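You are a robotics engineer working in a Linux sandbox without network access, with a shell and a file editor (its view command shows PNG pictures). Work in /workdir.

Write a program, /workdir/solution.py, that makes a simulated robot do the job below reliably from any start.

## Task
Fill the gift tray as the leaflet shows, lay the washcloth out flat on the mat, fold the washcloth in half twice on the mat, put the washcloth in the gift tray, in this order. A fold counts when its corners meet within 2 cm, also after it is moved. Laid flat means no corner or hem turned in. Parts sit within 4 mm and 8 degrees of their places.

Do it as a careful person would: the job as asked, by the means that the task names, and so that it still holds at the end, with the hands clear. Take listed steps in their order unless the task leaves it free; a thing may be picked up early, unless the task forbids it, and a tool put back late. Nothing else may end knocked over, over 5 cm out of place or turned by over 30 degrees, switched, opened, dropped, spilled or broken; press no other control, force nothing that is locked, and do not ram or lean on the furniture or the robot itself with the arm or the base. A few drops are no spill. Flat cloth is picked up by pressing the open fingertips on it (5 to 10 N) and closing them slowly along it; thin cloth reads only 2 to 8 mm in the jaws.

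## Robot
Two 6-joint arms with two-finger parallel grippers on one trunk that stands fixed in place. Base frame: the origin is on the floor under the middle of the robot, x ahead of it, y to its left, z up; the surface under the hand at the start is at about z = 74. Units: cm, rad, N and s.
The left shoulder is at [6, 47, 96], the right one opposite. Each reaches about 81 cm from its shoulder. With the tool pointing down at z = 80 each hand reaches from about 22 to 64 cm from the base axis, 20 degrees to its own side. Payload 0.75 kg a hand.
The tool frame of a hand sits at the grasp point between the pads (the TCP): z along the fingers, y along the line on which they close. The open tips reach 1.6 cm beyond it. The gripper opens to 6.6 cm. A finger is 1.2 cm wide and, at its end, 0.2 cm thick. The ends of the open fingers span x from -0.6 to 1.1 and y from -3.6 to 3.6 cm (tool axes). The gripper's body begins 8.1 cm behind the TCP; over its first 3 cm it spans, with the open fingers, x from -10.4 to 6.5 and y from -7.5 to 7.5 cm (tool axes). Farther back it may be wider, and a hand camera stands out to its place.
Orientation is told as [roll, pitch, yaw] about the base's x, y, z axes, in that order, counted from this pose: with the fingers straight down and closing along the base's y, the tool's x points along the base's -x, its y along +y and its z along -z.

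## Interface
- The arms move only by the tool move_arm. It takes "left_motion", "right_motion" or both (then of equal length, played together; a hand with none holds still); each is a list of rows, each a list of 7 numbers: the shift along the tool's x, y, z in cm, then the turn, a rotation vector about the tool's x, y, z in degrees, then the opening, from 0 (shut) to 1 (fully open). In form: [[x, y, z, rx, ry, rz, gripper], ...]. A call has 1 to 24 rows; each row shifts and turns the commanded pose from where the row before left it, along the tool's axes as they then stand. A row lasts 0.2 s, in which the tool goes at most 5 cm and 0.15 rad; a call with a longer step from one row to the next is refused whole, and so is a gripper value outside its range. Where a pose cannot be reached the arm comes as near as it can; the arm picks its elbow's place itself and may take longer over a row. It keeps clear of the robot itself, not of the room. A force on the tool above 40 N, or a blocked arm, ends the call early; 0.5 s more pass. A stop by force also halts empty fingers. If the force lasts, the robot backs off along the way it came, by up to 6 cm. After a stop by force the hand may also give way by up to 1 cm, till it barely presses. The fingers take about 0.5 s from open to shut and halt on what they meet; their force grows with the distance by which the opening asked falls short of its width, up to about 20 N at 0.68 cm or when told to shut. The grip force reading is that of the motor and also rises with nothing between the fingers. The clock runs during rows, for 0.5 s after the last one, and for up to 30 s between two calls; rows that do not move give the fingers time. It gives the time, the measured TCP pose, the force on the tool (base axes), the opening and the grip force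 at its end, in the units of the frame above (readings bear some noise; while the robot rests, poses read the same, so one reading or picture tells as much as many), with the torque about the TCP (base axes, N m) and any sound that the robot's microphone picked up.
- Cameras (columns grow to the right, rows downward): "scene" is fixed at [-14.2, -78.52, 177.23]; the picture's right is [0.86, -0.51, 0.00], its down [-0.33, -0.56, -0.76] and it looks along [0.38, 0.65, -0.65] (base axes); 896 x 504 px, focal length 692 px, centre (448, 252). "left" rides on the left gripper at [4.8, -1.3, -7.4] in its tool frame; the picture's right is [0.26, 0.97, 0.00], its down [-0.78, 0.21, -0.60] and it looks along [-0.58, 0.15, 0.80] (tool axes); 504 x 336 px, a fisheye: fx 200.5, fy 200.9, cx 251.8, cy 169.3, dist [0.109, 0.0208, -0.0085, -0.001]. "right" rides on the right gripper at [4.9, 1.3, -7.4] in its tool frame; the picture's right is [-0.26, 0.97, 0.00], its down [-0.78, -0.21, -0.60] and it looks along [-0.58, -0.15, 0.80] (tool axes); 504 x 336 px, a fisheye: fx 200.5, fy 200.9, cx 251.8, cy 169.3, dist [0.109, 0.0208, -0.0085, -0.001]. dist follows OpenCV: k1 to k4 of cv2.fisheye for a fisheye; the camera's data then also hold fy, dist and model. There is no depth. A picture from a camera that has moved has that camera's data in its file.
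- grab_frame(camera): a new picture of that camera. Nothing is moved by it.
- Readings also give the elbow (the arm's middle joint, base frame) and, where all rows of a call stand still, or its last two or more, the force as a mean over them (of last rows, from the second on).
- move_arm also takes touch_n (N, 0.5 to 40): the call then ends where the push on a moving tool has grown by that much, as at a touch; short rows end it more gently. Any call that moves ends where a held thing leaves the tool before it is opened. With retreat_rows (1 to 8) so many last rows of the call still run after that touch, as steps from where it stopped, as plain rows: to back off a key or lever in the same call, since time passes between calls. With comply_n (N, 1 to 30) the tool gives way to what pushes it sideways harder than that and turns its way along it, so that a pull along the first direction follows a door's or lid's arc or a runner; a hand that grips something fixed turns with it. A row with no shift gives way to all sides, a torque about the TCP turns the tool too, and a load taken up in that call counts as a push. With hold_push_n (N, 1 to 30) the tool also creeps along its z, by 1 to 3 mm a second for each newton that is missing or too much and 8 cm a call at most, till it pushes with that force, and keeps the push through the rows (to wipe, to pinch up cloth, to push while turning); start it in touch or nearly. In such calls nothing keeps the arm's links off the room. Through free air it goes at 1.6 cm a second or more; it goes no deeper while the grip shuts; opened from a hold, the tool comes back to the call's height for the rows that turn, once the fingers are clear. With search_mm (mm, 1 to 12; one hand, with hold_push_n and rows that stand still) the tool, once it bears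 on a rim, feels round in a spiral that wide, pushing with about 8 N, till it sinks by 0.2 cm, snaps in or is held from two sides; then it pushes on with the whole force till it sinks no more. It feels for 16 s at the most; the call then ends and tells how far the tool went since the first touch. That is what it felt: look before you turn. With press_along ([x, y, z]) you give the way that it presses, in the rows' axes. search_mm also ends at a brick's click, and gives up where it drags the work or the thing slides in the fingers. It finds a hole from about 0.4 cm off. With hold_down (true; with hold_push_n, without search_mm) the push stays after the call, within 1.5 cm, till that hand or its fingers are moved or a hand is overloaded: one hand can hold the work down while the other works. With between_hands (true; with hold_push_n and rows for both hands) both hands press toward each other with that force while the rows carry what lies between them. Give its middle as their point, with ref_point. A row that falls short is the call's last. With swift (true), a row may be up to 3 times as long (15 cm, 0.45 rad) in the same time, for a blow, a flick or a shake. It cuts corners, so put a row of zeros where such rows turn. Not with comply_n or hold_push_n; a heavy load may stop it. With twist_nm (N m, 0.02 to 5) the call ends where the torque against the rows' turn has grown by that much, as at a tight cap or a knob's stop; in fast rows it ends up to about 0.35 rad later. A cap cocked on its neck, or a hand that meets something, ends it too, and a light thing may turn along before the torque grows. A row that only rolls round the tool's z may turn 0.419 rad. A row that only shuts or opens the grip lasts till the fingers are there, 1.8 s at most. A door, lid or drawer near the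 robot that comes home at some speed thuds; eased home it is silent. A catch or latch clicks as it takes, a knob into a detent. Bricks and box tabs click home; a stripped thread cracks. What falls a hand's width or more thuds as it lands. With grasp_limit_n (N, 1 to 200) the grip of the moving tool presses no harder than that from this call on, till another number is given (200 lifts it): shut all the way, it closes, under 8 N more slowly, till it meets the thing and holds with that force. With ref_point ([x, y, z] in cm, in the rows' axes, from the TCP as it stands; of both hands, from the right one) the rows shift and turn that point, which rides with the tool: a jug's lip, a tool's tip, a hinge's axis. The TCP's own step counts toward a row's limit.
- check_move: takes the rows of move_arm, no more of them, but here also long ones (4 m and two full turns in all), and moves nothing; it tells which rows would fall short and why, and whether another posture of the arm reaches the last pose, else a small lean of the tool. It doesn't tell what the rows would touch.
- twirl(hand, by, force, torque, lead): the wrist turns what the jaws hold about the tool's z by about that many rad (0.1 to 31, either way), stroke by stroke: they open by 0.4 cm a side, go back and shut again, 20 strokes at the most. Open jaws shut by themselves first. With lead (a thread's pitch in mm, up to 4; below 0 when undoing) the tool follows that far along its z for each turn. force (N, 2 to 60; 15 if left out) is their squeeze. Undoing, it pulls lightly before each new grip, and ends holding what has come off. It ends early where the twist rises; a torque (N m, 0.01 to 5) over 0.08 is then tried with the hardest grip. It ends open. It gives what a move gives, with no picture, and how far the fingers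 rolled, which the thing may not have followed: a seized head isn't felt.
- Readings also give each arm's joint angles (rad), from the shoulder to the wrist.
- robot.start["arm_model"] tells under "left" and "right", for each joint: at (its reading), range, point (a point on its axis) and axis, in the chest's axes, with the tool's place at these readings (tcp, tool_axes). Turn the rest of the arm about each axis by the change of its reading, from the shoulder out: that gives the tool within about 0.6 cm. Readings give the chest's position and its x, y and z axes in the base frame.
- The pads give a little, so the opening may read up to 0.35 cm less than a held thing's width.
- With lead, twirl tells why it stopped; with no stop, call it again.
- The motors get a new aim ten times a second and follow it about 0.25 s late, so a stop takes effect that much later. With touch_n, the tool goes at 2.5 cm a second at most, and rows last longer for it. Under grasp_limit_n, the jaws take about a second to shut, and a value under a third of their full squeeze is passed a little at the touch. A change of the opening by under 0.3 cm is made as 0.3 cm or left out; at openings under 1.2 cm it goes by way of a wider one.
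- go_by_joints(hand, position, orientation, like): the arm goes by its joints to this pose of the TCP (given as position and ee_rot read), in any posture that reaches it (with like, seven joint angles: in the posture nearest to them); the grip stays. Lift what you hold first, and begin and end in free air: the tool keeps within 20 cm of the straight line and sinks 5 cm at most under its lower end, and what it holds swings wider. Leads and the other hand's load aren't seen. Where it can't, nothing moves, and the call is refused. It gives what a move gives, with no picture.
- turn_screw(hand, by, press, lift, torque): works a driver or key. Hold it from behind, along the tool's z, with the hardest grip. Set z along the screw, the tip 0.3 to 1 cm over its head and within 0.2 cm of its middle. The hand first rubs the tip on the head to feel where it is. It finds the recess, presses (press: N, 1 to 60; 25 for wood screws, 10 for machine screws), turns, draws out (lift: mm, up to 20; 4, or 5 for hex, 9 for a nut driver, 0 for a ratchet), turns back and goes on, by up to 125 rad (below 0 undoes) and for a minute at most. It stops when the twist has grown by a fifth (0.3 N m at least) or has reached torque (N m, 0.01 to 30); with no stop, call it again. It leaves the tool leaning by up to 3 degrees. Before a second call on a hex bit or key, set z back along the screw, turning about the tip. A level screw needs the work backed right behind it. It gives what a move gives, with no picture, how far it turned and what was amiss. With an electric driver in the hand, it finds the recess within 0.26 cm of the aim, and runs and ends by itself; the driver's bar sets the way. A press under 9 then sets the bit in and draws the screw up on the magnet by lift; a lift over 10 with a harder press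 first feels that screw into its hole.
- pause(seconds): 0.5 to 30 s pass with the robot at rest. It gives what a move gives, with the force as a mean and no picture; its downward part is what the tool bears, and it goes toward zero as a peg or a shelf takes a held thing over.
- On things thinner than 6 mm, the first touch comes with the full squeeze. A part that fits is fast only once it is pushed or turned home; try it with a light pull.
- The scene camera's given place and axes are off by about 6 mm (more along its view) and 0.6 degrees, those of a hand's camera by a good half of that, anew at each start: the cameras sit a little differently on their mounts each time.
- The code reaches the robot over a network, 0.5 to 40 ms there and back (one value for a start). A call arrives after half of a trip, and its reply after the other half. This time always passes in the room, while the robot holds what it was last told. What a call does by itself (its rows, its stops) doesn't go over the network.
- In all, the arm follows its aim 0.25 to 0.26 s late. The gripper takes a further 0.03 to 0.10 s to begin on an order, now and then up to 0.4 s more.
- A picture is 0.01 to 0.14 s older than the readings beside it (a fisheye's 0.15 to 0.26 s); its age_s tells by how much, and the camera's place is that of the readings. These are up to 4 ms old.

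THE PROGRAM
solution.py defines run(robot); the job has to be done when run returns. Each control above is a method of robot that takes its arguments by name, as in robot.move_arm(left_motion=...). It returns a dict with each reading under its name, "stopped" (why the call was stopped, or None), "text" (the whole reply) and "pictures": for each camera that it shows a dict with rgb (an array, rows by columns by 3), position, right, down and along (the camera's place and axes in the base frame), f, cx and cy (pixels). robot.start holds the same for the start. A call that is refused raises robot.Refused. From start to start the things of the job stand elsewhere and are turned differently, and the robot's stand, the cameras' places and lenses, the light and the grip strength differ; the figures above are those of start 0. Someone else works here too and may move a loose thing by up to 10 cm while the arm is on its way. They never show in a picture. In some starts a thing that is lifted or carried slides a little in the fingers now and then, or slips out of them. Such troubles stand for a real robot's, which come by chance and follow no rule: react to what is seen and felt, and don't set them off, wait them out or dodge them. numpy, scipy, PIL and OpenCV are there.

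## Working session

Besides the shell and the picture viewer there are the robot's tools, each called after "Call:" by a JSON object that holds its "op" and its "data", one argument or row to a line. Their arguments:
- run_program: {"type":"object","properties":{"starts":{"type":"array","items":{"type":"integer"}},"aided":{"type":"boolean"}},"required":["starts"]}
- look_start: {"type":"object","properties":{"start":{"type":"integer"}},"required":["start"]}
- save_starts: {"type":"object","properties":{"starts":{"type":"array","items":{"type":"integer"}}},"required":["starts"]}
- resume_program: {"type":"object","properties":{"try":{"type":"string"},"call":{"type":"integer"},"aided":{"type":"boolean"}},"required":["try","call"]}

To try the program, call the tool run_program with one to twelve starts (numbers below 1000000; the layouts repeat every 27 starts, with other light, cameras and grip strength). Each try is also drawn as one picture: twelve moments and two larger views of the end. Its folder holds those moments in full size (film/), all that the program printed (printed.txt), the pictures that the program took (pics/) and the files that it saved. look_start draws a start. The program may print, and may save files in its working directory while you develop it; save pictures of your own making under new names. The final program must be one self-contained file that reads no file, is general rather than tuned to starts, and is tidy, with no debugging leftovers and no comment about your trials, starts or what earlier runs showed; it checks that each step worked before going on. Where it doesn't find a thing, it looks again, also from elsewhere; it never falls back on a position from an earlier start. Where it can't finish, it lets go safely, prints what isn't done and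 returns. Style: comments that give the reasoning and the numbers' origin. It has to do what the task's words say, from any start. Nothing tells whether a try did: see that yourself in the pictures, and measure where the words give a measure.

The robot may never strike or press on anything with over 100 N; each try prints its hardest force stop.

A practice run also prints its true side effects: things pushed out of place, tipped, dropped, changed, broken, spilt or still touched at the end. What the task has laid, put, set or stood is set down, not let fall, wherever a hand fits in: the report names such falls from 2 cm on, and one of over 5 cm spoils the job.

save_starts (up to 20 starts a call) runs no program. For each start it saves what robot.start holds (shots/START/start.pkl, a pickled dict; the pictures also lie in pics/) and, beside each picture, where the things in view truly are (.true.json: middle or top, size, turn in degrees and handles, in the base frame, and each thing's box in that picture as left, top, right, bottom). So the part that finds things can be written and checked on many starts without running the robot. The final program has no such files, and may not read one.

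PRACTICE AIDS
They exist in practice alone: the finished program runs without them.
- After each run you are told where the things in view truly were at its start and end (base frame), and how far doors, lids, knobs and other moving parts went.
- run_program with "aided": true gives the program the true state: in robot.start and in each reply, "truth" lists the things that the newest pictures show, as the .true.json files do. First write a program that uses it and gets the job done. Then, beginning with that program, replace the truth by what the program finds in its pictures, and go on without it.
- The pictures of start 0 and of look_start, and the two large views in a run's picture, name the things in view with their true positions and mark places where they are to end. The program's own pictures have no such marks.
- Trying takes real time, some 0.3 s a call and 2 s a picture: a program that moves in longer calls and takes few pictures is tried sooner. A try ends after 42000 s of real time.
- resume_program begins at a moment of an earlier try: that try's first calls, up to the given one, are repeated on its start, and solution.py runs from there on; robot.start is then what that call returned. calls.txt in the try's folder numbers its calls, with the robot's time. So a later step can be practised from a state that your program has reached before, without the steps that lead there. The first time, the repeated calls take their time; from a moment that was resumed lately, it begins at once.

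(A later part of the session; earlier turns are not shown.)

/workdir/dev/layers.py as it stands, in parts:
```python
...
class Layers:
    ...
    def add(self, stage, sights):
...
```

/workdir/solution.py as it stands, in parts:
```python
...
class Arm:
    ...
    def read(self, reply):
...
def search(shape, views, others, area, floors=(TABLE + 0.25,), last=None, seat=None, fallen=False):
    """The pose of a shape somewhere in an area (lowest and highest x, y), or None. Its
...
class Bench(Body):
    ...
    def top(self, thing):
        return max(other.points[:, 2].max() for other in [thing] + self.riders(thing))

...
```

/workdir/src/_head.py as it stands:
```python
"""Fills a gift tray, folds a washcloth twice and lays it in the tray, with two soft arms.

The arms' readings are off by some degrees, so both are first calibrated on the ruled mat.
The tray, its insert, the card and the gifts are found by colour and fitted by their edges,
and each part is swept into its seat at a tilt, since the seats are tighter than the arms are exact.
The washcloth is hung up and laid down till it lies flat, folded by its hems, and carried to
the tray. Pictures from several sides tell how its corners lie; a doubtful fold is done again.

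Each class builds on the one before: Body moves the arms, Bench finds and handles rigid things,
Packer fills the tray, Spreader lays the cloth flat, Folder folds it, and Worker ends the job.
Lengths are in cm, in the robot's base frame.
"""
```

```bash
cd /workdir && cat dev/final.py dev/build.sh && cat dev/e19.py && cat dev/short.py && cat dev/t_mock19.py
```

```text
"""final.py [talk]: builds solution.py from src, without the hooks or (talk) with them printing"""
import glob,re,sys,ast
src=open('/workdir/src/_head.py').read()+''.join(open(f).read() for f in sorted(glob.glob('/workdir/src/[a-z]_*.py')))
if sys.argv[1:]==['talk']:
    src+='''

np.set_printoptions(precision=2, suppress=True, linewidth=200)
NOW, _call = [0, 0.0], Body.call
def call(self, control, **arguments):
    reply = _call(self, control, **arguments); NOW[1] = self.time
    if reply["stopped"]: say("STOP", reply["stopped"][:90])
    return reply
Body.call = call
def say(*a): print(f"[{NOW[1]:.0f}]", *a, flush=True)
def stage(self, tag, arm=None, **k): say("stage", tag, *[f"{a.name[0]} {tips_of(a.tool)} w{a.width}" for a in self.arms if a.opening < 1], *[f"{n} {v}" for n, v in k.items()])
Folder.stage = stage
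Folder.hem_stage = lambda self, tag, corners=None: say("hem", tag, *[c.point[:2] for c in (corners or {}).values()])
_sift = Layers.sift
def sift(self):
    _sift(self); stages = self.corners(self.luck)
    say("guess", *[(s, len(self.sights[s]), stages[s].mean(0).round(1).tolist()) for s in self.sights if s >= max(self.sights) - (max(self.sights) == 1)], "misfit", np.median(self.misfit(self.luck)).round())
Layers.sift = sift
'''
else:
    src=re.sub(r'\n    def (hem_)?stage\(self, \*a, \*\*k\):\n        pass\n','',src)
    src=re.sub(r'(?m)^ *(say|self\.stage|self\.hem_stage)\(.*\)\n','',src)
    assert 'say(' not in src and 'stage(' not in src
ast.parse(src); open('/workdir/solution.py','w').write(src); print(len(src.splitlines()),'lines; longest',max(map(len,src.splitlines())))
#!/bin/bash
cd /workdir; cat src/[a-y]_*.py dev/log.py dev/xc.py "$@" > solution.py; python3 -c "import ast;ast.parse(open('solution.py').read())" && python3 -m pyflakes solution.py 2>/dev/null | head
# ---- whole pipeline with truth logging ----
LIMIT = 1400
ORDER = [0, 1, 2, 5, 8, 10, 13, 19, 24]
class TimeUp(Exception): pass
def cloth_truth():
    w = LOG.truth['washcloth']; return apply(G, w['own_corners']), w['lies_open']
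def report(tag, **k):
    C, o = cloth_truth(); LOG.note('state', name=tag, C=C, open=o, B=apply(G, LOG.truth['washcloth']['corners']), centre=apply(G, LOG.truth['washcloth']['centre']), **k); return C
_see = Spreader.see_cloth
def see_cloth(self):
    if LOG.time > LIMIT + (90 if self.late else -110): raise TimeUp()
    n = LOG.n; o = _see(self)
    if o is not None: LOG.note('outline', first=n, points=o.points, real=o.real, truth=cloth_truth())
    report('seen'); return o
Spreader.see_cloth = see_cloth
Folder.late = False; Folder.order = None; Folder.variant = 0
def stage(self, tag, arm=None, **k):
    arm = arm or self.folding_arm(); A = self.folding_arm(); both = (A, self.other(A))
    report(tag, tip=tips_of(arm.tool), w=arm.width, F=arm.force, lean=round(lean_of(arm.tool)), order=self.order, variant=self.variant, tools=[a.tool for a in both], ws=[a.width for a in both], Fs=[a.force for a in both], **k)
Folder.stage = stage
def hem_stage(self, tag, corners=None):
    A = self.folding_arm(); self.stage(tag, seen=corners and [corners[a].point for a in (A, self.other(A))])
Folder.hem_stage = hem_stage
_spread, _inspect, _judge, _take = Folder.spread, Folder.inspect, Folder.judge, Worker.take_packet
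def spread(self):
    self.late = False; corners = _spread(self); C = report('FLAT'); self.late = True
    side = self.folding_arm().side; self.order = [int(np.argmax(C[:, :2] @ v)) for v in ((1, side), (1, -side), (-1, -side), (-1, side))]
    return corners
def inspect(self, corner, offsets):
    n = LOG.n; report('preinspect'); _inspect(self, corner, offsets)
    report('inspect', first=n, stage=corner.stage, point=corner.point, axes=corner.axes, order=self.order, sights=self.layers.sights[corner.stage])
def true_gap(order=None):
    C = cloth_truth()[0][:, :2]
    return cdist(C, C).max() if order is None else max(norm(C[order[0]] - C[order[3]]), norm(C[order[1]] - C[order[2]]))
def judge(self, strictness):
    _judge(self, 0); stages = list(self.layers.sights)
    report('judge', odds=self.layers.odds(), misfit=np.median(self.layers.misfit(self.layers.luck)), stages=stages, base=self.layers.base, variant=self.variant)
    if max(stages) < ON_MAT and true_gap(self.order) > 2.6: raise Lost('bad strip')
    if max(stages) == ON_MAT and true_gap() > 2.8: raise Lost('bad packet')
Folder.spread, Folder.inspect, Folder.judge = spread, inspect, judge
PACKET_VIEWS[IN_TRAY] = (8, 17, -11, -20)
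PATIENCE = (900, 1400, 1750, 9000), PATIENCE[1]
VARIANTS = dict(N=(np.array([-2.4, -2.25]), np.array([3.4, 4.2]), 15), F=(np.array([-3.8, -2.25]), np.array([2.4, 3.6]), 10))
_put = Worker.put_in_tray
def put_in_tray(self):
    global PACKET_GRIP, PACKET_MIDDLE, PACKET_TURN
    self.variant = 'NF'[(self.index + self.count) % 2]; self.count += 1
    PACKET_GRIP, PACKET_MIDDLE, PACKET_TURN = VARIANTS[self.variant]
    way, out = _put(self); LOG.grab_frame(camera='scene'); report('placed', way=way, out=out, tray=self.things[TRAY].pose, true_tray=tpose('tray')); return way, out
Worker.put_in_tray = put_in_tray
def cloth_main(p, lay):
    p.index = ORDER.index(lay) if lay in ORDER else lay; p.count = 0; p.chance = np.random.default_rng(lay)
    p.do_cloth(); report('DONE'); print('done', round(LOG.time))
    p.check_gifts(); audit(p, 'checked')
    while LOG.time < LIMIT - 200:
        p.late = False; p.cloth_points = p.cloth_at[None]; p.do_cloth(); report('DONE')
def main(robot):
    global G
    p = Worker(robot); p.mat, views = calibrate(p); lay = layout()
    LOG.note('cal', mat=p.mat, errors={a.name: a.errors for a in p.arms}, mounts={a.name: a.mounts for a in p.arms})
    G = p.mat @ inv(upright(*LOG.truth['mat']['top'], 0))
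    p.take_stock(views); audit(p, 'stock')
    try: p.fill_tray(); audit(p, 'filled'); print('filled', round(LOG.time))
    except Trouble as e:
        say('RIGID FAILED', traceback.format_exc()); print('RIGID', e); p.stand_clear()
    try: cloth_main(p, lay)
    except TimeUp: pass
    except Trouble as e: say('CLOTH FAILED', traceback.format_exc()); print('CLOTH', e)
    p.stand_clear()
run = logged(main)
_call = Body.call
def call(self, *a, **k):
    if LOG.time > 125: raise TimeUp()
    return _call(self, *a, **k)
Body.call = call
"""Kinematic mock of the cloth loop: reach problems and exceptions."""
import sys,os,time; sys.path.insert(0,'/workdir/dev'); sys.path.insert(0,'/workdir'); os.chdir('/tmp')
import solution as S, numpy as np, traceback, cv2
from mock import Mock
Real=S.Outline
class Fake(Real):
    def __init__(s,poly):
        P=np.c_[poly,np.full(len(poly),74.45)]; P=np.r_[P,P[:1]]; L=np.r_[0,np.cumsum(S.norm(np.diff(P,axis=0)))]; m=np.arange(0,L[-1],S.CELL)
        s.points=S.gaussian_filter1d(np.array([np.interp(m,L,a) for a in P.T]).T,1.2,axis=0,mode='wrap'); s.real=np.ones(len(m),bool); s.middle=s.points.mean(0); s.area=cv2.contourArea(np.float32(poly))
def rect(c,a,b,yaw=0): return S.apply(S.upright(c[0],c[1],74.45,yaw),S.rectangle(0,0,a,b,0))
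_rep=S.report; S.print=lambda *a:None
args=sys.argv[1:]; V=os.environ.get('V')
S.Layers.sift=lambda s:None
for n in [int(a) for a in args] or S.ORDER:
    m=Mock(S,n); S.LOG=S.Logged(m); S.G=np.eye(4); p=S.Worker(S.LOG); p.mat=S.upright(*S.LOG.truth['mat']['top'],0); S.LIMIT=int(os.environ.get('LIMIT',480))
    for a in p.arms: a.lag=lambda q,w:np.zeros(6); a.lose_aim()
    T=p.things; T[S.TRAY].settle(S.tpose('tray'),None); 'card rest' in S.LOG.truth and T[S.REST].settle(S.tpose('card rest'),None)
    sh=p.tray_shift(); T[S.TRAY].settle(S.shifted(T[S.TRAY].pose,sh),None); T[S.INSERT].settle(S.tpose('insert'),None)
    T[S.INSERT].settle(T[S.TRAY].pose@S.BAY,T[S.TRAY])
    for g in S.GIFTS+(S.CARD,): T[g].settle(T[S.INSERT].pose@S.SEATS[g],T[S.INSERT])
    m.held={'left':1.2,'right':1.2}; ev=[f'mat {p.mat[0,3]:.0f},{p.mat[1,3]:.0f}']; t0=time.process_time()
    def look(a): a.view=S.View(m.start['pictures'][a.name],a.tool@a.mount(),a); a.view.balance(np.array([150.,180,150])); return a.view
    p.look=look; p.spot=lambda *a,**k:True; p.refit=lambda *a:True; p.seated=lambda *a:True
    p.find=lambda *a,**k:None; ts=p.tray_stayed; p.tray_stayed=lambda v:(ts(v),True)[1]; S.audit=lambda *a:None
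    st=dict(size=(29.7,29.7,9),at=None,C=np.zeros((4,3)))
    def poly():
        a,b,y=st['size']; return rect(p.cloth_at if st['at'] is None else st['at'],a,b,y)
    def outline(views,area,*a,**k):
        o=Fake(poly()[:,:2])
        if len(views)==1 and a: o.real=(views[0].at(views[0].clear,o.points)>0.99)
        return o
    S.Outline=outline
    def truth():
        P=poly(); S.LOG.truth['washcloth']['centre']=P.mean(0)
        if st['size'][1]<20: return P[np.argmax(P[:,:2]@(-1,-p.folding_arm().side))]+np.random.normal(0,0.3,(4,3)),0.25
        return P,1.0
    S.cloth_truth=truth
    S.LOG.truth['washcloth']=dict(corners=[[0,0,0]]*4,centre=[0,0,0]); m.tr[:]=[a for a in m.tr if a['name']!='washcloth']
    def report(tag,**k):
        if V and tag in('pressed','down','cshut','claid'): ev.append(f"{tag}:{k['lean']}{np.round(k['tip'][:2]).tolist()}")
        if tag=='inspect': ev.append(f"i{k['stage']}:{len(k['sights'])}")
        if tag=='hlook' or tag=='lifted' and st['size'][0]>20: st['size']=(15.3,29.8,0); st['at']=None
        if tag=='released': st['size']=(15.3,15.3,0)
        if tag=='cdone': ev.append(str(k['variant'])+':'+str(k['lean']))
        if tag=='cdone' and p.in_tray(p.cloth_at): st['size']=(15.3,15.3,S.yaw_of(T[S.TRAY].pose))
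        return _rep(tag,**k)
    S.report=report; S.true_gap=lambda *a:1.0
    sp=p.span; p.span=lambda:min(sp(),26.6); mb=p.move_both
    def move_both(paths,*a,**k):
        for arm,path in paths.items():
            for M in path:
                if p.clashes(M,S.hand_solids(3,0.1),p.obstacles()[p.obstacles()[:,2]>74.8]): ev.append(f'CLASH{arm.name[0]}{M[:3,3].round()}')
                if arm.meets_plate(M): ev.append(f'PLATE{arm.name[0]}{M[:3,3].round()}')
                if S.apply(M,S.HAND_CORNERS[S.HAND_CORNERS[:,2]<-2])[:,2].min()<74.8: ev.append('LOW')
        r=mb(paths,*a,**k)
        if p.hands_meet({}) and abs(p.left.tool[2,3]-p.right.tool[2,3])<20: ev.append(f'MEET{p.left.tool[:3,3].round()}{p.right.tool[:3,3].round()}')
        return r
    p.move_both=move_both
    def after(name,size):
        f=getattr(p,name)
        def g(*a,**k):
            st['at']=poly().mean(0); r=f(*a,**k); st['size']=size or st['size']; st['at']=None; ev.append(name.split('_')[-1]); return r
        setattr(p,name,g)
    after('fold_once',(15.3,29.8,0)); after('lay_from_one',(14,33,60)); after('lay_from_two',(29.7,29.7,1))
    p.cloth_points=rect(p.cloth_centre(),1,1); st['size']=(29.7,29.7,1)
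    try: S.cloth_main(p,n)
    except S.TimeUp: pass
    except Exception: ev.append(traceback.format_exc()[-500:])
    p.stand_clear()
    print(n,' '.join(ev).replace('.0',''),'t',round(m.t),'cpu',round(time.process_time()-t0),sorted({e[1]['text'][:70] for e in S.LOG.log if e[0]=='note' and e[1].get('text','')[:4] in('LOST','cann','shor')}),flush=True)
```

```bash
cd /workdir && cat > dev/undef.py <<'E'
import ast,symtable,builtins,sys,re
src=open('/workdir/solution.py').read(); top=symtable.symtable(src,'s','exec')
G={s.get_name() for s in top.get_symbols() if s.is_assigned() or s.is_imported() or s.is_namespace()}|set(dir(builtins))
def walk(t,path):
    for s in t.get_symbols():
        if s.is_global() and s.is_referenced() and s.get_name() not in G: print('undefined',path,s.get_name())
        if t.get_type()=='function' and s.is_local() and not s.is_referenced() and not s.is_parameter() and s.get_name()!='_' and not any(s.get_name() in [x.get_name() for x in c.get_symbols()] for c in t.get_children()): print('unused local',path,s.get_name())
    for c in t.get_children(): walk(c,path+'.'+c.get_name())
walk(top,'')
tree=ast.parse(src); stored=set(); used={}
for n in ast.walk(tree):
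    if isinstance(n,ast.Attribute):
        if isinstance(n.ctx,ast.Store): stored.add(n.attr)
        else: used.setdefault(n.attr,n.lineno)
    if isinstance(n,ast.FunctionDef): stored.add(n.name)
    if isinstance(n,ast.ClassDef):
        for b in n.body:
            if isinstance(b,ast.Assign):
                for t in b.targets:
                    for x in ast.walk(t):
                        if isinstance(x,ast.Name): stored.add(x.id)
import numpy,cv2,scipy.spatial.transform as T
known=set(dir(numpy))|set(dir(numpy.ndarray))|set(dir(cv2))|set(dir(list))|set(dir(dict))|set(dir(str))|set(dir(set))|set(dir(T.Rotation))|set(dir(numpy.linalg))|set(dir(numpy.random.default_rng()))
print('unknown attrs',{a:l for a,l in used.items() if a not in stored and a not in known})
print('never read',[a for a in stored if a not in used and not re.search(r'\b'+a+r'\(',src.replace('def '+a+'(',''))])
E
python3 dev/final.py && python3 dev/undef.py; awk 'length>130{print FILENAME": "FNR": "$0}' src/*.py
```

```text
3010 lines; longest 142
unused local .Body.play leg
unused local .Body.play count
unused local .Body.play first
unused local .View.__init__ directions
unused local .adjust.misses place
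unused local .adjust.misses errors
unused local .Drum.edges foot
unused local .candidates plan
unused local .candidates sigma
unused local .match grid
unused local .match colours
unused local .grips height
unused local .Bench.travel z
unused local .Bench.survey x
unused local .Bench.survey z
unused local .Bench.survey tilt
undefined .Bench.top self
undefined .Bench.top thing
unused local .Outline.tips inward
unused local .Outline.tips far
unused local .Outline.hems along
unused local .Spreader.see_cloth turn
unused local .Spreader.see_cloth ahead
unused local .Spreader.lay_paths steps
unused local .Spreader.lay_paths offset
unused local .Spreader.lay_paths yaw
unused local .Spreader.put_down centre
unused local .Spreader.lay_from_two halfway
unused local .Folder.scoop height
unused local .Folder.hem_corners aside
unused local .Folder.over_hem arm
unused local .Folder.over_hem middle
unused local .Folder.fold_again end
unknown attrs {'product': 699, 'x': 751, 'Refused': 349, 'default_rng': 2558, 'suppress': 2766, 'grab_frame': 445, 'permutations': 2459, 'fun': 754}
never read ['run']
src/g_outline.py: 66:         return np.degrees(np.arctan2(np.cross(after, before)[:, 2], (before * after).sum(1))) % 360, unit(unit(before) + unit(after))
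src/h_spread.py: 235:             room = min(cdist([(end - back * way)[:2]], points).min() - width for back, width in ((0, 4), (15, 11), (27, 12), (39, 5)))
src/h_spread.py: 236:             choices.append((abs(y - goal[1] / 2) + turn / 10 + 3 * max(0.0, -room) + max(0.0, 31 - end[0]), len(choices), end, way))
src/h_spread.py: 297:             say("stretch", round(span, 1), round(self.span(), 2), self.left.force, self.right.force, self.left.width, self.right.width)
src/h_spread.py: 339:         for tip in sorted(tips, key=lambda tip: self.chance.uniform(0, 0.3 + self.misses) + tip.squareness * (1 if afresh else -1)):
src/i_fold.py: 96:         return {arm: Corner(None, self.ground(point), np.cross(UP, aside), arm.side * aside) for arm, point in zip(self.arms, points)}
src/i_fold.py: 260:         self.go({arm: [self.scooping(arm, near.at(-2, -2, 12), way, 0)], other: [other.viewing(far.point, 30, -other.side * 60, 12, 5)]},
src/j_job.py: 62:         lays = [self.tray_lay(spin(turn) @ corner.first, spin(turn) @ corner.second, yaw + turn) for turn in change + np.array([0, 180, -90])]
```

```bash
cd /workdir && cat src/_head.py src/z_run.py src/j_job.py src/i_fold.py
```

```text
"""Fills a gift tray, folds a washcloth twice and lays it in the tray, with two soft arms.

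The arms' readings are off by some degrees, so both are first calibrated on the ruled mat.
The tray, its insert, the card and the gifts are found by colour and fitted by their edges,
and each part is swept into its seat at a tilt, since the seats are tighter than the arms are exact.
The washcloth is hung up and laid down till it lies flat, folded by its hems, and carried to
the tray. Pictures from several sides tell how its corners lie; a doubtful fold is done again.

Each class builds on the one before: Body moves the arms, Bench finds and handles rigid things,
Packer fills the tray, Spreader lays the cloth flat, Folder folds it, and Worker ends the job.
Lengths are in cm, in the robot's base frame.
"""


def run(robot):
    worker = Worker(robot)
    to_do = {"finding the things": worker.take_stock, "filling the gift tray": worker.fill_tray,
             "laying the washcloth flat, folding it twice and putting it in the tray": worker.do_cloth,
             "checking that the gifts are still in their places": worker.check_gifts}
    try:
        for name, step in list(to_do.items()):
            step()
            del to_do[name]
        print(f"Done. By the pictures, the washcloth's corners are {worker.layers.odds():.0%} likely to meet within 2 cm.")
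    except Exception as reason:   # whatever has gone wrong, the hands must still let go safely
        print(f"Stopped, because {reason}. Not done: {'; '.join(to_do)}.")
    worker.stand_clear()


# ---------------------------------------------------------------------------
# Putting the folded cloth into the tray, and the job as a whole
# ---------------------------------------------------------------------------

# The packet is gripped at one open edge, so far inside its open corners along and across that
# edge. Laid down again, its middle trails so far behind the fingertips, and since it hung
# from off its middle, it has turned by so many degrees.
PACKET_GRIP, PACKET_MIDDLE, PACKET_TURN = np.array([-3.8, -2.25]), np.array([2.5, 4.9]), 3
# The fingertips' way along that edge's direction, their height and their tilt. They rise over
# the packet, so that it is not dragged, and come down trailing it, so that nothing turns under.
PACKET_LIFT = ((-1, 3.2, 25), (-3.8, 6.3, 20), (-10, 11, 10), (-10.5, 16, 5))
PACKET_LAY = ((-12.7, 16.5, 5), (-10.9, 11.5, 10), (-3.8, 6.3, 20), (-1, 3.2, 25), (0, 1.5, 25))
# The opening and the tilt, step by step, as the jaws close on it. They open the same way back.
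PACKET_JAWS = ((FULL_OPEN, 12), (4.4, 17), (2.3, 26))
PACKET_HANG = 17.5   # from the grip to the farthest corner
PACKET_WIDTH = 4.4 * CLOTH_LAYER   # the least that the jaws read on four layers with a little slack


class Worker(Folder):

    def packet_path(self, point, out, yaw, steps):
        return [self.scooping(self.right, point + along * out + height * UP, -out, tilt, yaw) for along, height, tilt in steps]

    def aloft(self, M):
        """A pose raised till the hanging packet clears the gifts."""
        return self.right.leaning(raised(M, self.top(self.things[TRAY]) + PACKET_HANG - tips_of(M)[2]), TIPS)

    def roll_on(self, path):
        """The right wrist's widest roll on a path; None if it is out of reach or passes the roll's end."""
        rolls = [self.right.solve(M)[5] for M in path] if self.right.can(*path) else None
        return np.abs(rolls).max() if rolls and np.ptp(rolls) < 2 else None

    def work_jaws(self, steps):
        """Takes the right hand through some poses, each with an opening. As the cloth
        buckles between the jaws, the robot may take it for lost and stop."""
        for M, opening in steps:
            any(self.move_both({self.right: [M]}, 4, {self.right: opening}, free=False) for _ in range(2))

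    def tray_lay(self, way, out, yaw):
        """The cost of laying the packet into the tray with its open edges facing two ways, the
        hand's path and its steps for letting go; or None. Where the wall is in the hand's
        way, the packet goes a little off the middle."""
        arm, tray = self.right, self.things[TRAY].pose
        for shy in (0, 0.4, 0.8, 1.2, 1.6):
            point = apply(tray, CLOTH_PLACE) + (PACKET_MIDDLE - (0, shy)) @ (way, out)
            path = self.packet_path(point, out, yaw, PACKET_LAY)
            steps = [(self.lowered(self.scooping(arm, point, -out, tilt, yaw), opening, point[2] + 0.2), opening)
                     for opening, tilt in PACKET_JAWS[::-1]]
            roll = self.roll_on([self.aloft(path[0])] + path + [M for M, _ in steps])
            if roll is not None and all(self.clear_of_things(M, opening) for M, opening in [(M, 1.5) for M in path] + steps):
                # The open corner is best seen if it points away from the insert and to where the hand can go.
                eye = apply(tray, CLOTH_PLACE) + 17 * (way + out)
                awkward = max(0.0, 22 - eye[0], norm((eye - arm.shoulder)[:2]) - 52) / 5 + 2 * (way @ tray[:3, 1] > 0.5)
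                return roll / 4 + awkward + 2 * shy, path, steps, way, out
        return None

    def tray_lays(self, corner, yaw):
        """For a grip with some yaw, the lays in which the gripped edge ends at one of the three free walls."""
        change = yaw_of(self.things[TRAY].pose) - PACKET_TURN * np.linalg.det(corner.axes) - bearing(corner.second)
        lays = [self.tray_lay(spin(turn) @ corner.first, spin(turn) @ corner.second, yaw + turn) for turn in change + np.array([0, 180, -90])]
        return list(filter(None, lays))

    def packet_yaw(self, corner):
        """The right hand's yaw for taking the packet to the tray, and a pose for looking at it first."""
        arm, out, plans = self.right, corner.second, []
        for yaw in bearing(out) + np.array([90, -90]):
            path = self.packet_path(corner.at(*PACKET_GRIP - 0.6, 0), out, yaw, ((0, -1, 12), (0, -1, 26)) + PACKET_LIFT)
            above = arm.viewing(corner.at(-1, -1, 0), 21, yaw, 0, 5)
            roll = None if above is None else self.roll_on([above, *path, self.aloft(path[-1])])
            if roll is not None:
                plans += [(cost + roll / 4 + 5 * (roll > 2.85), yaw, above) for cost, *_ in self.tray_lays(corner, yaw)]
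        if not plans:
            raise Lost("the washcloth cannot be carried to the tray")
        return min(plans, key=lambda plan: plan[0])[1:]

    def take_packet(self, corner):
        """Scoops up all four layers; returns the hand's yaw. The jaws close by steps while the hand
        tilts, so that the outer finger stays on the mat and the inner one does not ruck the top layer."""
        arm, out = self.right, corner.second
        for last in (False, False, True):
            yaw, above = self.packet_yaw(corner)
            self.travel(arm, above, FULL_OPEN)
            point = self.layers.middle(corner, self.look(arm)) + PACKET_GRIP @ (corner.first, out)
            self.stage("cbefore", arm)
            self.go({arm: self.packet_path(point, out, yaw, ((0, 7, 12), (0, 3.6, 12)))}, 15)
            self.go({arm: self.packet_path(point, out, yaw, ((0, 2.6, 12),))}, 5)
            self.work_jaws([(self.bearing_down(arm, self.scooping(arm, point, -out, tilt, yaw), opening), opening)
                            for opening, tilt in PACKET_JAWS])
            self.grip(arm, 0)
            self.stage("cshut", arm)
            # If the lowest layer was missed, the cloth springs back when it is let go.
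            if arm.width > (3.5 * CLOTH_LAYER if last else PACKET_WIDTH):
                self.go({arm: self.packet_path(point, out, yaw, PACKET_LIFT)}, 12)
                self.stage("chang", arm)
                return yaw
            self.release([arm], opening=FULL_OPEN)
        raise Lost("the pinch did not take all four layers")

    def tray_stayed(self, view):
        """Whether bare ground begins within 1.2 cm of each wall that shows past the hanging cloth."""
        ground, clear = view.mask("table") | view.mask("mat"), view.clear & ~view.mask("cloth")
        corners = apply(self.things[TRAY].pose, rectangle(0, 0, *TRAY.size[:2], TRAY_RIM))
        for start, end in zip(corners, np.roll(corners, -1, axis=0)):
            outer, inner = (np.linspace(start, end, 20)[2:-2] + side * np.cross(unit(end - start), UP) for side in (1.2, -1.2))
            shown = (np.minimum(view.at(clear, outer), view.at(clear, inner)) > 0.99) & self.in_sight(view.eye, outer)
            right = view.at(ground, outer) - view.at(ground, inner) > 0.5
            say("wall", shown.sum(), right[shown].sum())
            if shown.sum() > 5 and right[shown].mean() < 0.3:
                return False
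        return True

    def over_tray(self, corner, yaw):
        """Brings the hanging packet over the gifts to where it is to come down; returns that lay."""
        arm, lays = self.right, self.tray_lays(corner, yaw)
        if not lays:
            raise Lost("the tray is out of reach")
        _, path, *rest = min(lays, key=lambda lay: lay[0])
        self.go({arm: [self.aloft(arm.tool), self.aloft(path[0])]}, 15)
        return path, *rest

    def put_in_tray(self):
        """Returns the directions that the packet's open edges face in the tray."""
        arm, (corner,), tray = self.right, self.open_corners, self.things[TRAY]
        yaw = self.take_packet(corner)
        path, steps, way, out = self.over_tray(corner, yaw)
        if not self.tray_stayed(self.look(arm)):
            self.find(tray)
            path, steps, way, out = self.over_tray(corner, yaw)
        self.go({arm: path}, 10)
        self.stage("claid", arm)
        self.cloth_at = apply(tray.pose, CLOTH_PLACE)
        # The outer finger draws the layers flat again, as it gathered them.
        self.work_jaws(steps)
        self.release([arm], 0.5 * out, FULL_OPEN)
        self.stage("cdone", arm)
        # The cloth may have drawn the tray along.
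        self.spot(tray, self.views_of(arm, tray.middle, 30), self.around(tray.middle))
        self.cloth_at = apply(tray.pose, CLOTH_PLACE)
        return way, out

    def do_cloth(self):
        """Cloth does not fold the same way twice. So it is unfolded and done again till its corners
        are likely to meet in the tray, and the later it gets, the less is asked."""
        self.cloth_at, self.cloth_points = self.cloth_points.mean(0), np.zeros((0, 3))
        for _ in range(20):
            if self.time > PATIENCE[0][-1]:
                break
            try:
                if self.open_corners:
                    self.unfold()
                self.fold_once(self.spread())
                # The packet on the mat tells most. The other two looks are for gross faults.
                self.check_strip(0.25)
                self.check_packet(1.0, ON_MAT, *self.fold_again())
                return self.check_packet(0.7, IN_TRAY, *self.put_in_tray())
            except MISHAPS as reason:
                self.report(reason)
                with contextlib.suppress(*MISHAPS):
                    self.put_down()
        raise Trouble("the washcloth could not be folded and put into the tray")

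    def check_gifts(self):
        """Puts back any gift that the cloth or a hand has since knocked out of its pocket."""
        insert, doubtful = self.things[INSERT], GIFTS
        for distance in (24, 19):
            views = self.views_of(self.right, insert.middle, distance) if doubtful else []
            if any(self.refit(insert, view) for view in views):
                doubtful = [shape for shape in doubtful if not self.seated(shape, views)]
        for shape in doubtful:
            gift, seat = self.things[shape], insert.pose @ SEATS[shape]
            self.find(gift, fallen=True)
            if norm((gift.pose - seat)[:3, 3]) > 1.2 or lean_of(gift.pose) > 20:
                self.persist(gift, lambda: self.pack(shape))

    def stand_clear(self):
        """Sets down whatever the hands still hold, opens them, and takes them away."""
        for arm in self.arms:
            for thing in self.load(arm):
                if thing.carrier is arm:
                    with contextlib.suppress(Trouble, *MISHAPS):
                        self.set_down(arm, thing, thing.origin)
        if self.cloth_at is not None:
            with contextlib.suppress(Trouble, *MISHAPS):
                self.put_down()
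        for arm in self.arms:
            with contextlib.suppress(Trouble):
                self.rise(arm)
                self.travel(arm, self.parking(arm), FULL_OPEN)


# ---------------------------------------------------------------------------
# Folding the cloth
# ---------------------------------------------------------------------------

# A scoop has one fingertip on the mat, so far outside a hem, and the other one on the cloth.
SCOOP_GAP = 1.17
# For the near hem and for the strip's end: the opening before the scoop, its distance from
# the corner, and how far beyond the fingertips the edge comes to lie when it is let go.
HEM_OPENING, HEM_INSET, HEM_UNROLL = 3.4, 2.5, 2.0
END_OPENING, END_INSET, END_UNROLL = 4.6, 7.2, 3.4
# How far outside the packet's open corners the camera goes. After the carry the top layer
# arches where it was gripped, and hides them from inside.
PACKET_VIEWS = {ON_MAT: (-11, -20, 8, 17), IN_TRAY: (8, 17)}
# How sure it has to be that the corners meet, by the robot's clock (s): no surer than the tries
# that there is still time for are likely to make it. A try takes 330 s; none begins after the last time.
PATIENCE = (900, 1200, 1520, 1750, 2050), (0.77, 0.72, 0.62, 0.0, 0.0)


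class Folder(Spreader):
    """Both hands make the first fold, which leaves a strip across the mat, open toward
    the robot. One hand makes the second: it lays the strip's near end on its far one."""

    def __init__(self, robot):
        super().__init__(robot)
        self.cloth_at, self.held, self.misses = None, [], 0
        self.chance = np.random.default_rng(0)
        self.layers, self.open_corners = None, []

    def spread(self):
        """Returns the corners of the cloth, once it lies flat on the mat."""
        best, stalled = 0.0, 0
        for lays in range(30):
            outline = self.find_cloth()
            corners = outline.box()[0]
            # A tucked hem takes 1.1 cm or more off a side. If sides stay a little short, the cloth is so.
            if self.lies_flat(outline, min(0.9 + 0.05 * lays, 1.3)) and self.on_mat(corners) and self.ready_to_fold(corners):
                return corners
            best, stalled = (outline.area, 0) if outline.area > best + 30 else (best, stalled + 1)
            try:
                # A fold that four lays have not opened runs through the pinched tips.
                self.lay_again(outline, outline.tips(), stalled > 3 and best < 0.88 * CLOTH_SIDE ** 2)
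                self.misses = 0
                if stalled > 3:
                    best, stalled = 0.0, 0
            except MISHAPS as reason:
                self.report(reason)
                self.put_down()
        raise Trouble("the washcloth could not be laid out flat")

    def folding_arm(self):
        """The hand that makes the second fold, from its own side."""
        return self.nearest(self.mat[:3, 3])

    # ---- scooping up a hem

    @staticmethod
    def scooping(arm, point, inward, tilt, yaw=None):
        """A pose whose jaws close along a direction, with the fingers tilted that way."""
        if yaw is None:
            yaw = arm.azimuth(point) + wrap(bearing(inward) + 90 - arm.azimuth(point), 180)
        return arm.leaning(arm.hand(point, yaw, tilt, bearing(inward), TIPS), TIPS)

    @staticmethod
    def lowered(M, opening, height):
        """A pose moved up or down till the lower fingertip is at a height."""
        return raised(M, height - apply(M, [[x, side * opening / 2, TIP] for x in (-0.1, 0.9) for side in (1, -1)])[:, 2].min())

    def bearing_down(self, arm, M, opening):
        """A pose lowered till the lower fingertip presses on the mat with about 10 N. Against
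        a table the arm gives 1 cm to 22 N at 45 cm from its shoulder, and to 10 N at 58 cm."""
        depth = np.clip(0.45 * (norm((M[:3, 3] - arm.shoulder)[:2]) / 45) ** 3, 0.35, 0.9)
        return self.lowered(M, opening, MAT_TOP - depth)

    def scoop(self, targets, inward, opening, layers):
        """Presses one fingertip on the cloth and the other on the mat outside its hem, and
        shuts them. Returns where the hands came down."""
        for height, speed in ((3.0, 15), (2.0, 5)):
            self.go({arm: [raised(M, height)] for arm, M in targets.items()}, speed)
        self.go({arm: [self.bearing_down(arm, M, opening)] for arm, M in targets.items()}, 4, free=False)
        places = {arm: tips_of(arm.tool) for arm in targets}
        self.stage("pressed")
        self.grip(list(targets), 0)
        self.go({arm: [arm.leaning(shifted(M, inward + 4.5 * UP), TIPS)] for arm, M in targets.items()}, 8)
        self.stage("lifted")
        if min(arm.width for arm in targets) < (layers - 0.5) * CLOTH_LAYER:
            raise Lost("a hand missed the washcloth's hem")
        return places

    # ---- the first fold

    def hem_corners(self, points):
        """Corners at the ends of a hem that faces the robot, for the left and the right hand."""
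        aside = unit(level(points[0] - points[1]))
        return {arm: Corner(None, self.ground(point), np.cross(UP, aside), arm.side * aside) for arm, point in zip(self.arms, points)}

    def near_corners(self, corners):
        return self.hem_corners([corners[np.argmax(corners @ (-1, arm.side, 0))] for arm in self.arms])

    def hem_scoops(self, corners):
        return {arm: self.scooping(arm, corner.at(SCOOP_GAP - HEM_OPENING / 2, -HEM_INSET, 0), -corner.first, 5)
                for arm, corner in corners.items()}

    def ready_to_fold(self, corners):
        scoops = self.hem_scoops(self.near_corners(corners))
        return not self.hands_meet(scoops) and all(arm.can(shifted(M, -0.4 * AHEAD - UP)) for arm, M in scoops.items())

    def over_hem(self, corners, span, back, height):
        """Poses for bringing the held hem down on the one that lies, counted from where the hands
        let go. The cloth gives back a fifth of the skew, and a skewed fold also slides sideways."""
        arm = self.folding_arm()
        tops = self.hem_corners([corner.at(1.25 * SKEW[int(side is not arm)], 0, 0) - 0.7 * corners[arm].second
                                 for side, corner in corners.items()])
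        middle = sum(corner.at(-HEM_UNROLL, 0, 0) for corner in tops.values()) / 2
        return {side: [self.scooping(side, middle + corner.axes @ (-back, span / 2, height), -corner.first, 0)]
                for side, corner in tops.items()}

    def fold_once(self, corners):
        """Takes the near hem, lets the cloth hang, lays half of it down again away from the robot,
        and brings the held hem back onto the other one, which now lies nearest."""
        corners = self.near_corners(corners)
        self.go({arm: [self.scooping(arm, corner.at(-1, -HEM_INSET, 12), -corner.first, 0)] for arm, corner in corners.items()},
                openings={arm: HEM_OPENING for arm in self.arms})
        for arm, corner in corners.items():
            corner.follow(self.look(arm))
        self.hem_stage("hem", corners)
        span = norm(corners[self.left].point - corners[self.right].point) - 2 * HEM_INSET - 0.2
        self.scoop(self.hem_scoops(corners), AHEAD, HEM_OPENING, 1)
        # The strip is to lie near the folding hand, but clear of the plate, and so far
        # inside the mat that the hanging hem does not catch on the mat's edge.
        x, y = self.mat[:2, 3]
        hem = np.array([max(28.4, x - 16.2), np.clip(6.5 * self.folding_arm().side, y - 2, y + 2), MAT_TOP])
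        # The lower hem lands 3.7 cm nearer than it would if it were drawn taut.
        length = CLOTH_SIDE + SCOOP_GAP - HEM_OPENING
        holds = {arm: (arm.side * span / 2 * heading(90), -90 * arm.side) for arm in self.arms}
        paths = self.lay_paths(holds, hem + (length + 3.7) * AHEAD, AHEAD, length, 7)
        self.cloth_at, self.held = hem + CLOTH_SIDE / 4 * AHEAD, []
        self.go({arm: path[:1] for arm, path in paths.items()}, 14)
        self.pause(2)   # the cloth is slow to come to hang straight
        self.go({arm: [path[1], self.carrying(arm, hem + holds[arm][0] + (length - 7.8, 0, 11), holds[arm][1])]
                 for arm, path in paths.items()}, 14)
        corners = self.hem_corners([hem + side * CLOTH_SIDE / 2 * heading(90) for side in (1, -1)])
        # A first look from far back tells how near the hands may come without dragging the lower hem.
        for back, height, needed in ((11, 11, False), (6.2, 9, True)):
            self.go(self.over_hem(corners, span, back, height), 9)
            for arm, corner in corners.items():
                view = self.look(arm)
                if needed or corner.edge(view) is not None:
                    corner.follow(view)
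                    # The hem's upper edge lies 0.3 cm above the mat, and is seen at a slant.
                    corner.point = corner.point + 0.3 * level(view.eye - corner.point) / (view.eye - corner.point)[2]
            self.hem_stage("hlook", corners)
            corners = self.hem_corners([corner.point for corner in corners.values()])
        self.go(self.over_hem(corners, span, 1.4, 5.4), 9)
        self.go(self.over_hem(corners, span, 0, 1.6), 5)
        self.release(self.arms, corners[self.left].first, 3.5)
        self.hem_stage("hreleased")

    def hem_stage(self, *a, **k):
        pass

    # ---- seeing how the corners lie

    def eyeing(self, arm, eye, corner):
        """A pose with the camera at a place and a corner in free view, or None. Corners
        float by up to 3.5 cm, and the hand stays above that."""
        around = np.array([corner.at(*offset) for offset in itertools.product((-3.5, 1), (-3.5, 1), (0, 3))])
        lens, found = arm.mount()[:3, 3], []
        leans = itertools.product((15, 30, 45), (bearing(corner.point - eye), arm.azimuth(eye)))
        for (tilt, lean), yaw in itertools.product([(0, 0), *leans], range(0, 360, 20)):
            M = arm.hand(eye, yaw, tilt, lean, lens)
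            if apply(M, HAND_CORNERS)[:, 2].min() > corner.point[2] + 4.5:
                view = arm.view.moved_to(M)
                if view.at(view.clear, around).min() > 0.99:
                    # The lens is sharpest in the middle, and turning the wrist takes time.
                    turn = norm(rotvec(M[:3, :3].T @ arm.tool[:3, :3]))
                    found.append((norm(view.project(corner.point) - view.centre) / 100 + tilt / 60 + turn / 2, len(found), M))
        return next((M for _, _, M in sorted(found) if arm.can(M) and arm.roll(M) < EASY_ROLL
                     and self.clear_of_things(raised(M, -1), FULL_OPEN)), None)

    def glance(self, arms, corner, offset):
        """A picture of a corner from an offset, by the first hand that can take it, or None.
        The eye comes nearer, and then looks more steeply, where the reach or the tray is in its way."""
        edges = [corner.at(*point, 0.3) for point in ((0, 0), (-2.5, 0), (0, -2.5))]
        for slant, arm, scale in itertools.product(((1, 1), (1, 0.5), (0.5, 1), (0.5, 0.5)), arms, (1, 0.7)):
            eye = corner.at(*scale * np.r_[slant, 1] * offset)
            M = self.eyeing(arm, eye, corner) if not any(offset[:2]) or self.in_sight(eye, edges).all() else None
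            if M is not None:
                with contextlib.suppress(Lost):
                    self.travel(arm, M, FULL_OPEN)
                    return self.look(arm)
        return None

    def inspect(self, corner, offsets):
        """Looks at a corner from above and then from low down, for the guesses to be fitted to."""
        arms = sorted(self.arms, key=lambda arm: -arm.side * corner.point[1])
        view = self.glance(arms, corner, (0, 0, 18))
        if view is None:
            raise Lost("the washcloth's corners are out of sight")
        sights = [corner.follow(view)]
        views = [self.glance(arms, corner, (*offset, 14)) for offset in offsets]
        self.layers.sights[corner.stage] = sights + list(filter(None, map(corner.sight, filter(None, views))))

    def measure(self, stages, way, out, length):
        """Finds the folded cloth, checks its size and notes its open corners, which are
        to face `out`, and along `way` or, at the strip's near end, against it."""
        outline = self.find_cloth()
        corners = outline.box()[0]
        sides = corners - np.roll(corners, 1, axis=0)
        R = spin(np.average([wrap(bearing(side) - bearing(way), 90) for side in sides], weights=norm(sides)))
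        way, out = R @ way, R @ out
        self.open_corners = []
        for stage in stages:
            first = -way if stage == NEAR_END else way
            self.open_corners.append(Corner(stage, self.ground(corners[np.argmax(corners @ (first + out))]), first, out))
        size = np.ptp(outline.points @ np.c_[way, out], axis=0)
        say("size", size, round(outline.area), bearing(way).round())
        # The corners' spread of up to 2 cm adds to a side, and the bulge of a fold takes 1 cm off.
        if np.abs(size - (length + 0.7, CLOTH_SIDE / 2 + 0.7)).max() > 2.3 or outline.area < 0.88 * length * CLOTH_SIDE / 2:
            raise Lost("the washcloth is not folded in half")
        return outline

    def judge(self, strictness):
        self.layers.sift()
        odds = self.layers.odds()
        say("odds", odds)
        if odds < strictness * np.interp(self.time, *PATIENCE):
            raise Lost(f"the washcloth's corners are only {odds:.0%} likely to meet")

    def check_strip(self, strictness):
        self.layers = Layers(self.chance)
        self.measure((FAR_END, NEAR_END), -self.folding_arm().side * heading(90), -AHEAD, CLOTH_SIDE)
        for corner in self.open_corners:
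            self.inspect(corner, ((0, -16), (0, 14)))
        self.judge(strictness)

    def check_packet(self, strictness, stage, way, out, base=None):
        """Seen from inside, the top corner stands out most; from outside, the bottom one.
        `base` is the place of the lower pair of corners, if that is known."""
        outline = self.measure((stage,), way, out, CLOTH_SIDE / 2)
        if not (self.in_tray(outline.points) if stage == IN_TRAY else self.on_mat(outline.points)):
            raise Lost("the washcloth does not lie in its place")
        corner, = self.open_corners
        # Where the tray hides the corners, the verdict rests on what was seen before the carry.
        with contextlib.suppress(*[Lost] * (stage == IN_TRAY)):
            self.inspect(corner, [(offset, offset) for offset in PACKET_VIEWS[stage]])
        if base is not None:
            self.layers.base = ((base - corner.point) @ corner.axes)[:2]
        self.judge(strictness)

    # ---- the second fold

    def fold_again(self):
        """Scoops up both layers at the strip's near end, with the outer finger on the mat, and
        lays them on the far end. All is measured from the middle between a corner's layers."""
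        arm, (far, near) = self.folding_arm(), self.open_corners
        other, way, out = self.other(arm), far.first, far.second
        self.rise(arm)
        self.go({arm: [self.scooping(arm, near.at(-2, -2, 12), way, 0)], other: [other.viewing(far.point, 30, -other.side * 60, 12, 5)]},
                openings={arm: END_OPENING, other: FULL_OPEN})
        start = self.layers.middle(near, self.look(arm))
        self.stage("before", start=start, d=way, h=-out)
        # At a tilt of 11 degrees the inner fingertip stands 0.9 cm high, as the two layers do.
        grip = start + (END_OPENING / 2 - SCOOP_GAP) * way - END_INSET * out
        grip = self.scoop({arm: self.scooping(arm, grip, way, 11)}, way, END_OPENING, 2)[arm]
        # The pinch has drawn the strip along by about 2 cm.
        far.point = far.at(-2, 0, 0)
        goal = self.layers.middle(far, self.look(other))
        self.stage("goal", goal=goal)
        self.make_way(other, pose(goal))
        # The corners keep their distance from the grip, less 0.25 cm that the pinch gathers. Those that
        # curl off the strip's line spring back to it, and a thick bunch in the jaws unrolls less far.
        # The factors are fitted to measured landings.
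        curl = np.clip((goal - start) @ out, -0.8, 0.8)
        unroll = END_UNROLL - 0.8 * curl - 0.65 * (arm.width > 3.5 * CLOTH_LAYER)
        end = goal - unroll * way + ((grip - start) @ out + 0.25 - 1.1 * curl) * out
        # The arc stays inside the circle that the taut half would sweep, so nothing is dragged.
        arc = [self.scooping(arm, end - back * way + height * UP, -way, 0)
               for back, height in ((16.8, 7.5), (11.3, 10), (4.8, 9), (1.4, 5.7), (0, 2.6))]
        self.go({arm: arc[:-1]}, 9)
        self.go({arm: arc[-1:]}, 5)
        self.stage("down")
        self.cloth_at, self.open_corners = far.at(-7.5, -7.5, 0), [far]
        self.release([arm], way, 3.5)
        self.stage("released")
        return way, out, goal + 0.1 * out   # the fold pushes the lower half out by 1 mm

    def unfold(self):
        """Lays the folded cloth out anew, by its top layer at the open corners."""
        corners, self.open_corners, self.held = self.open_corners, [], []
        outline = self.find_cloth()
        tips = [tip for tip in outline.tips() if any(norm(tip.point - corner.point) < 5 for corner in corners)]
        if tips and outline.area < 0.65 * CLOTH_SIDE ** 2:
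            self.lay_again(outline, tips, layers=4 // len(corners))

    def stage(self, *a, **k):
        pass
```

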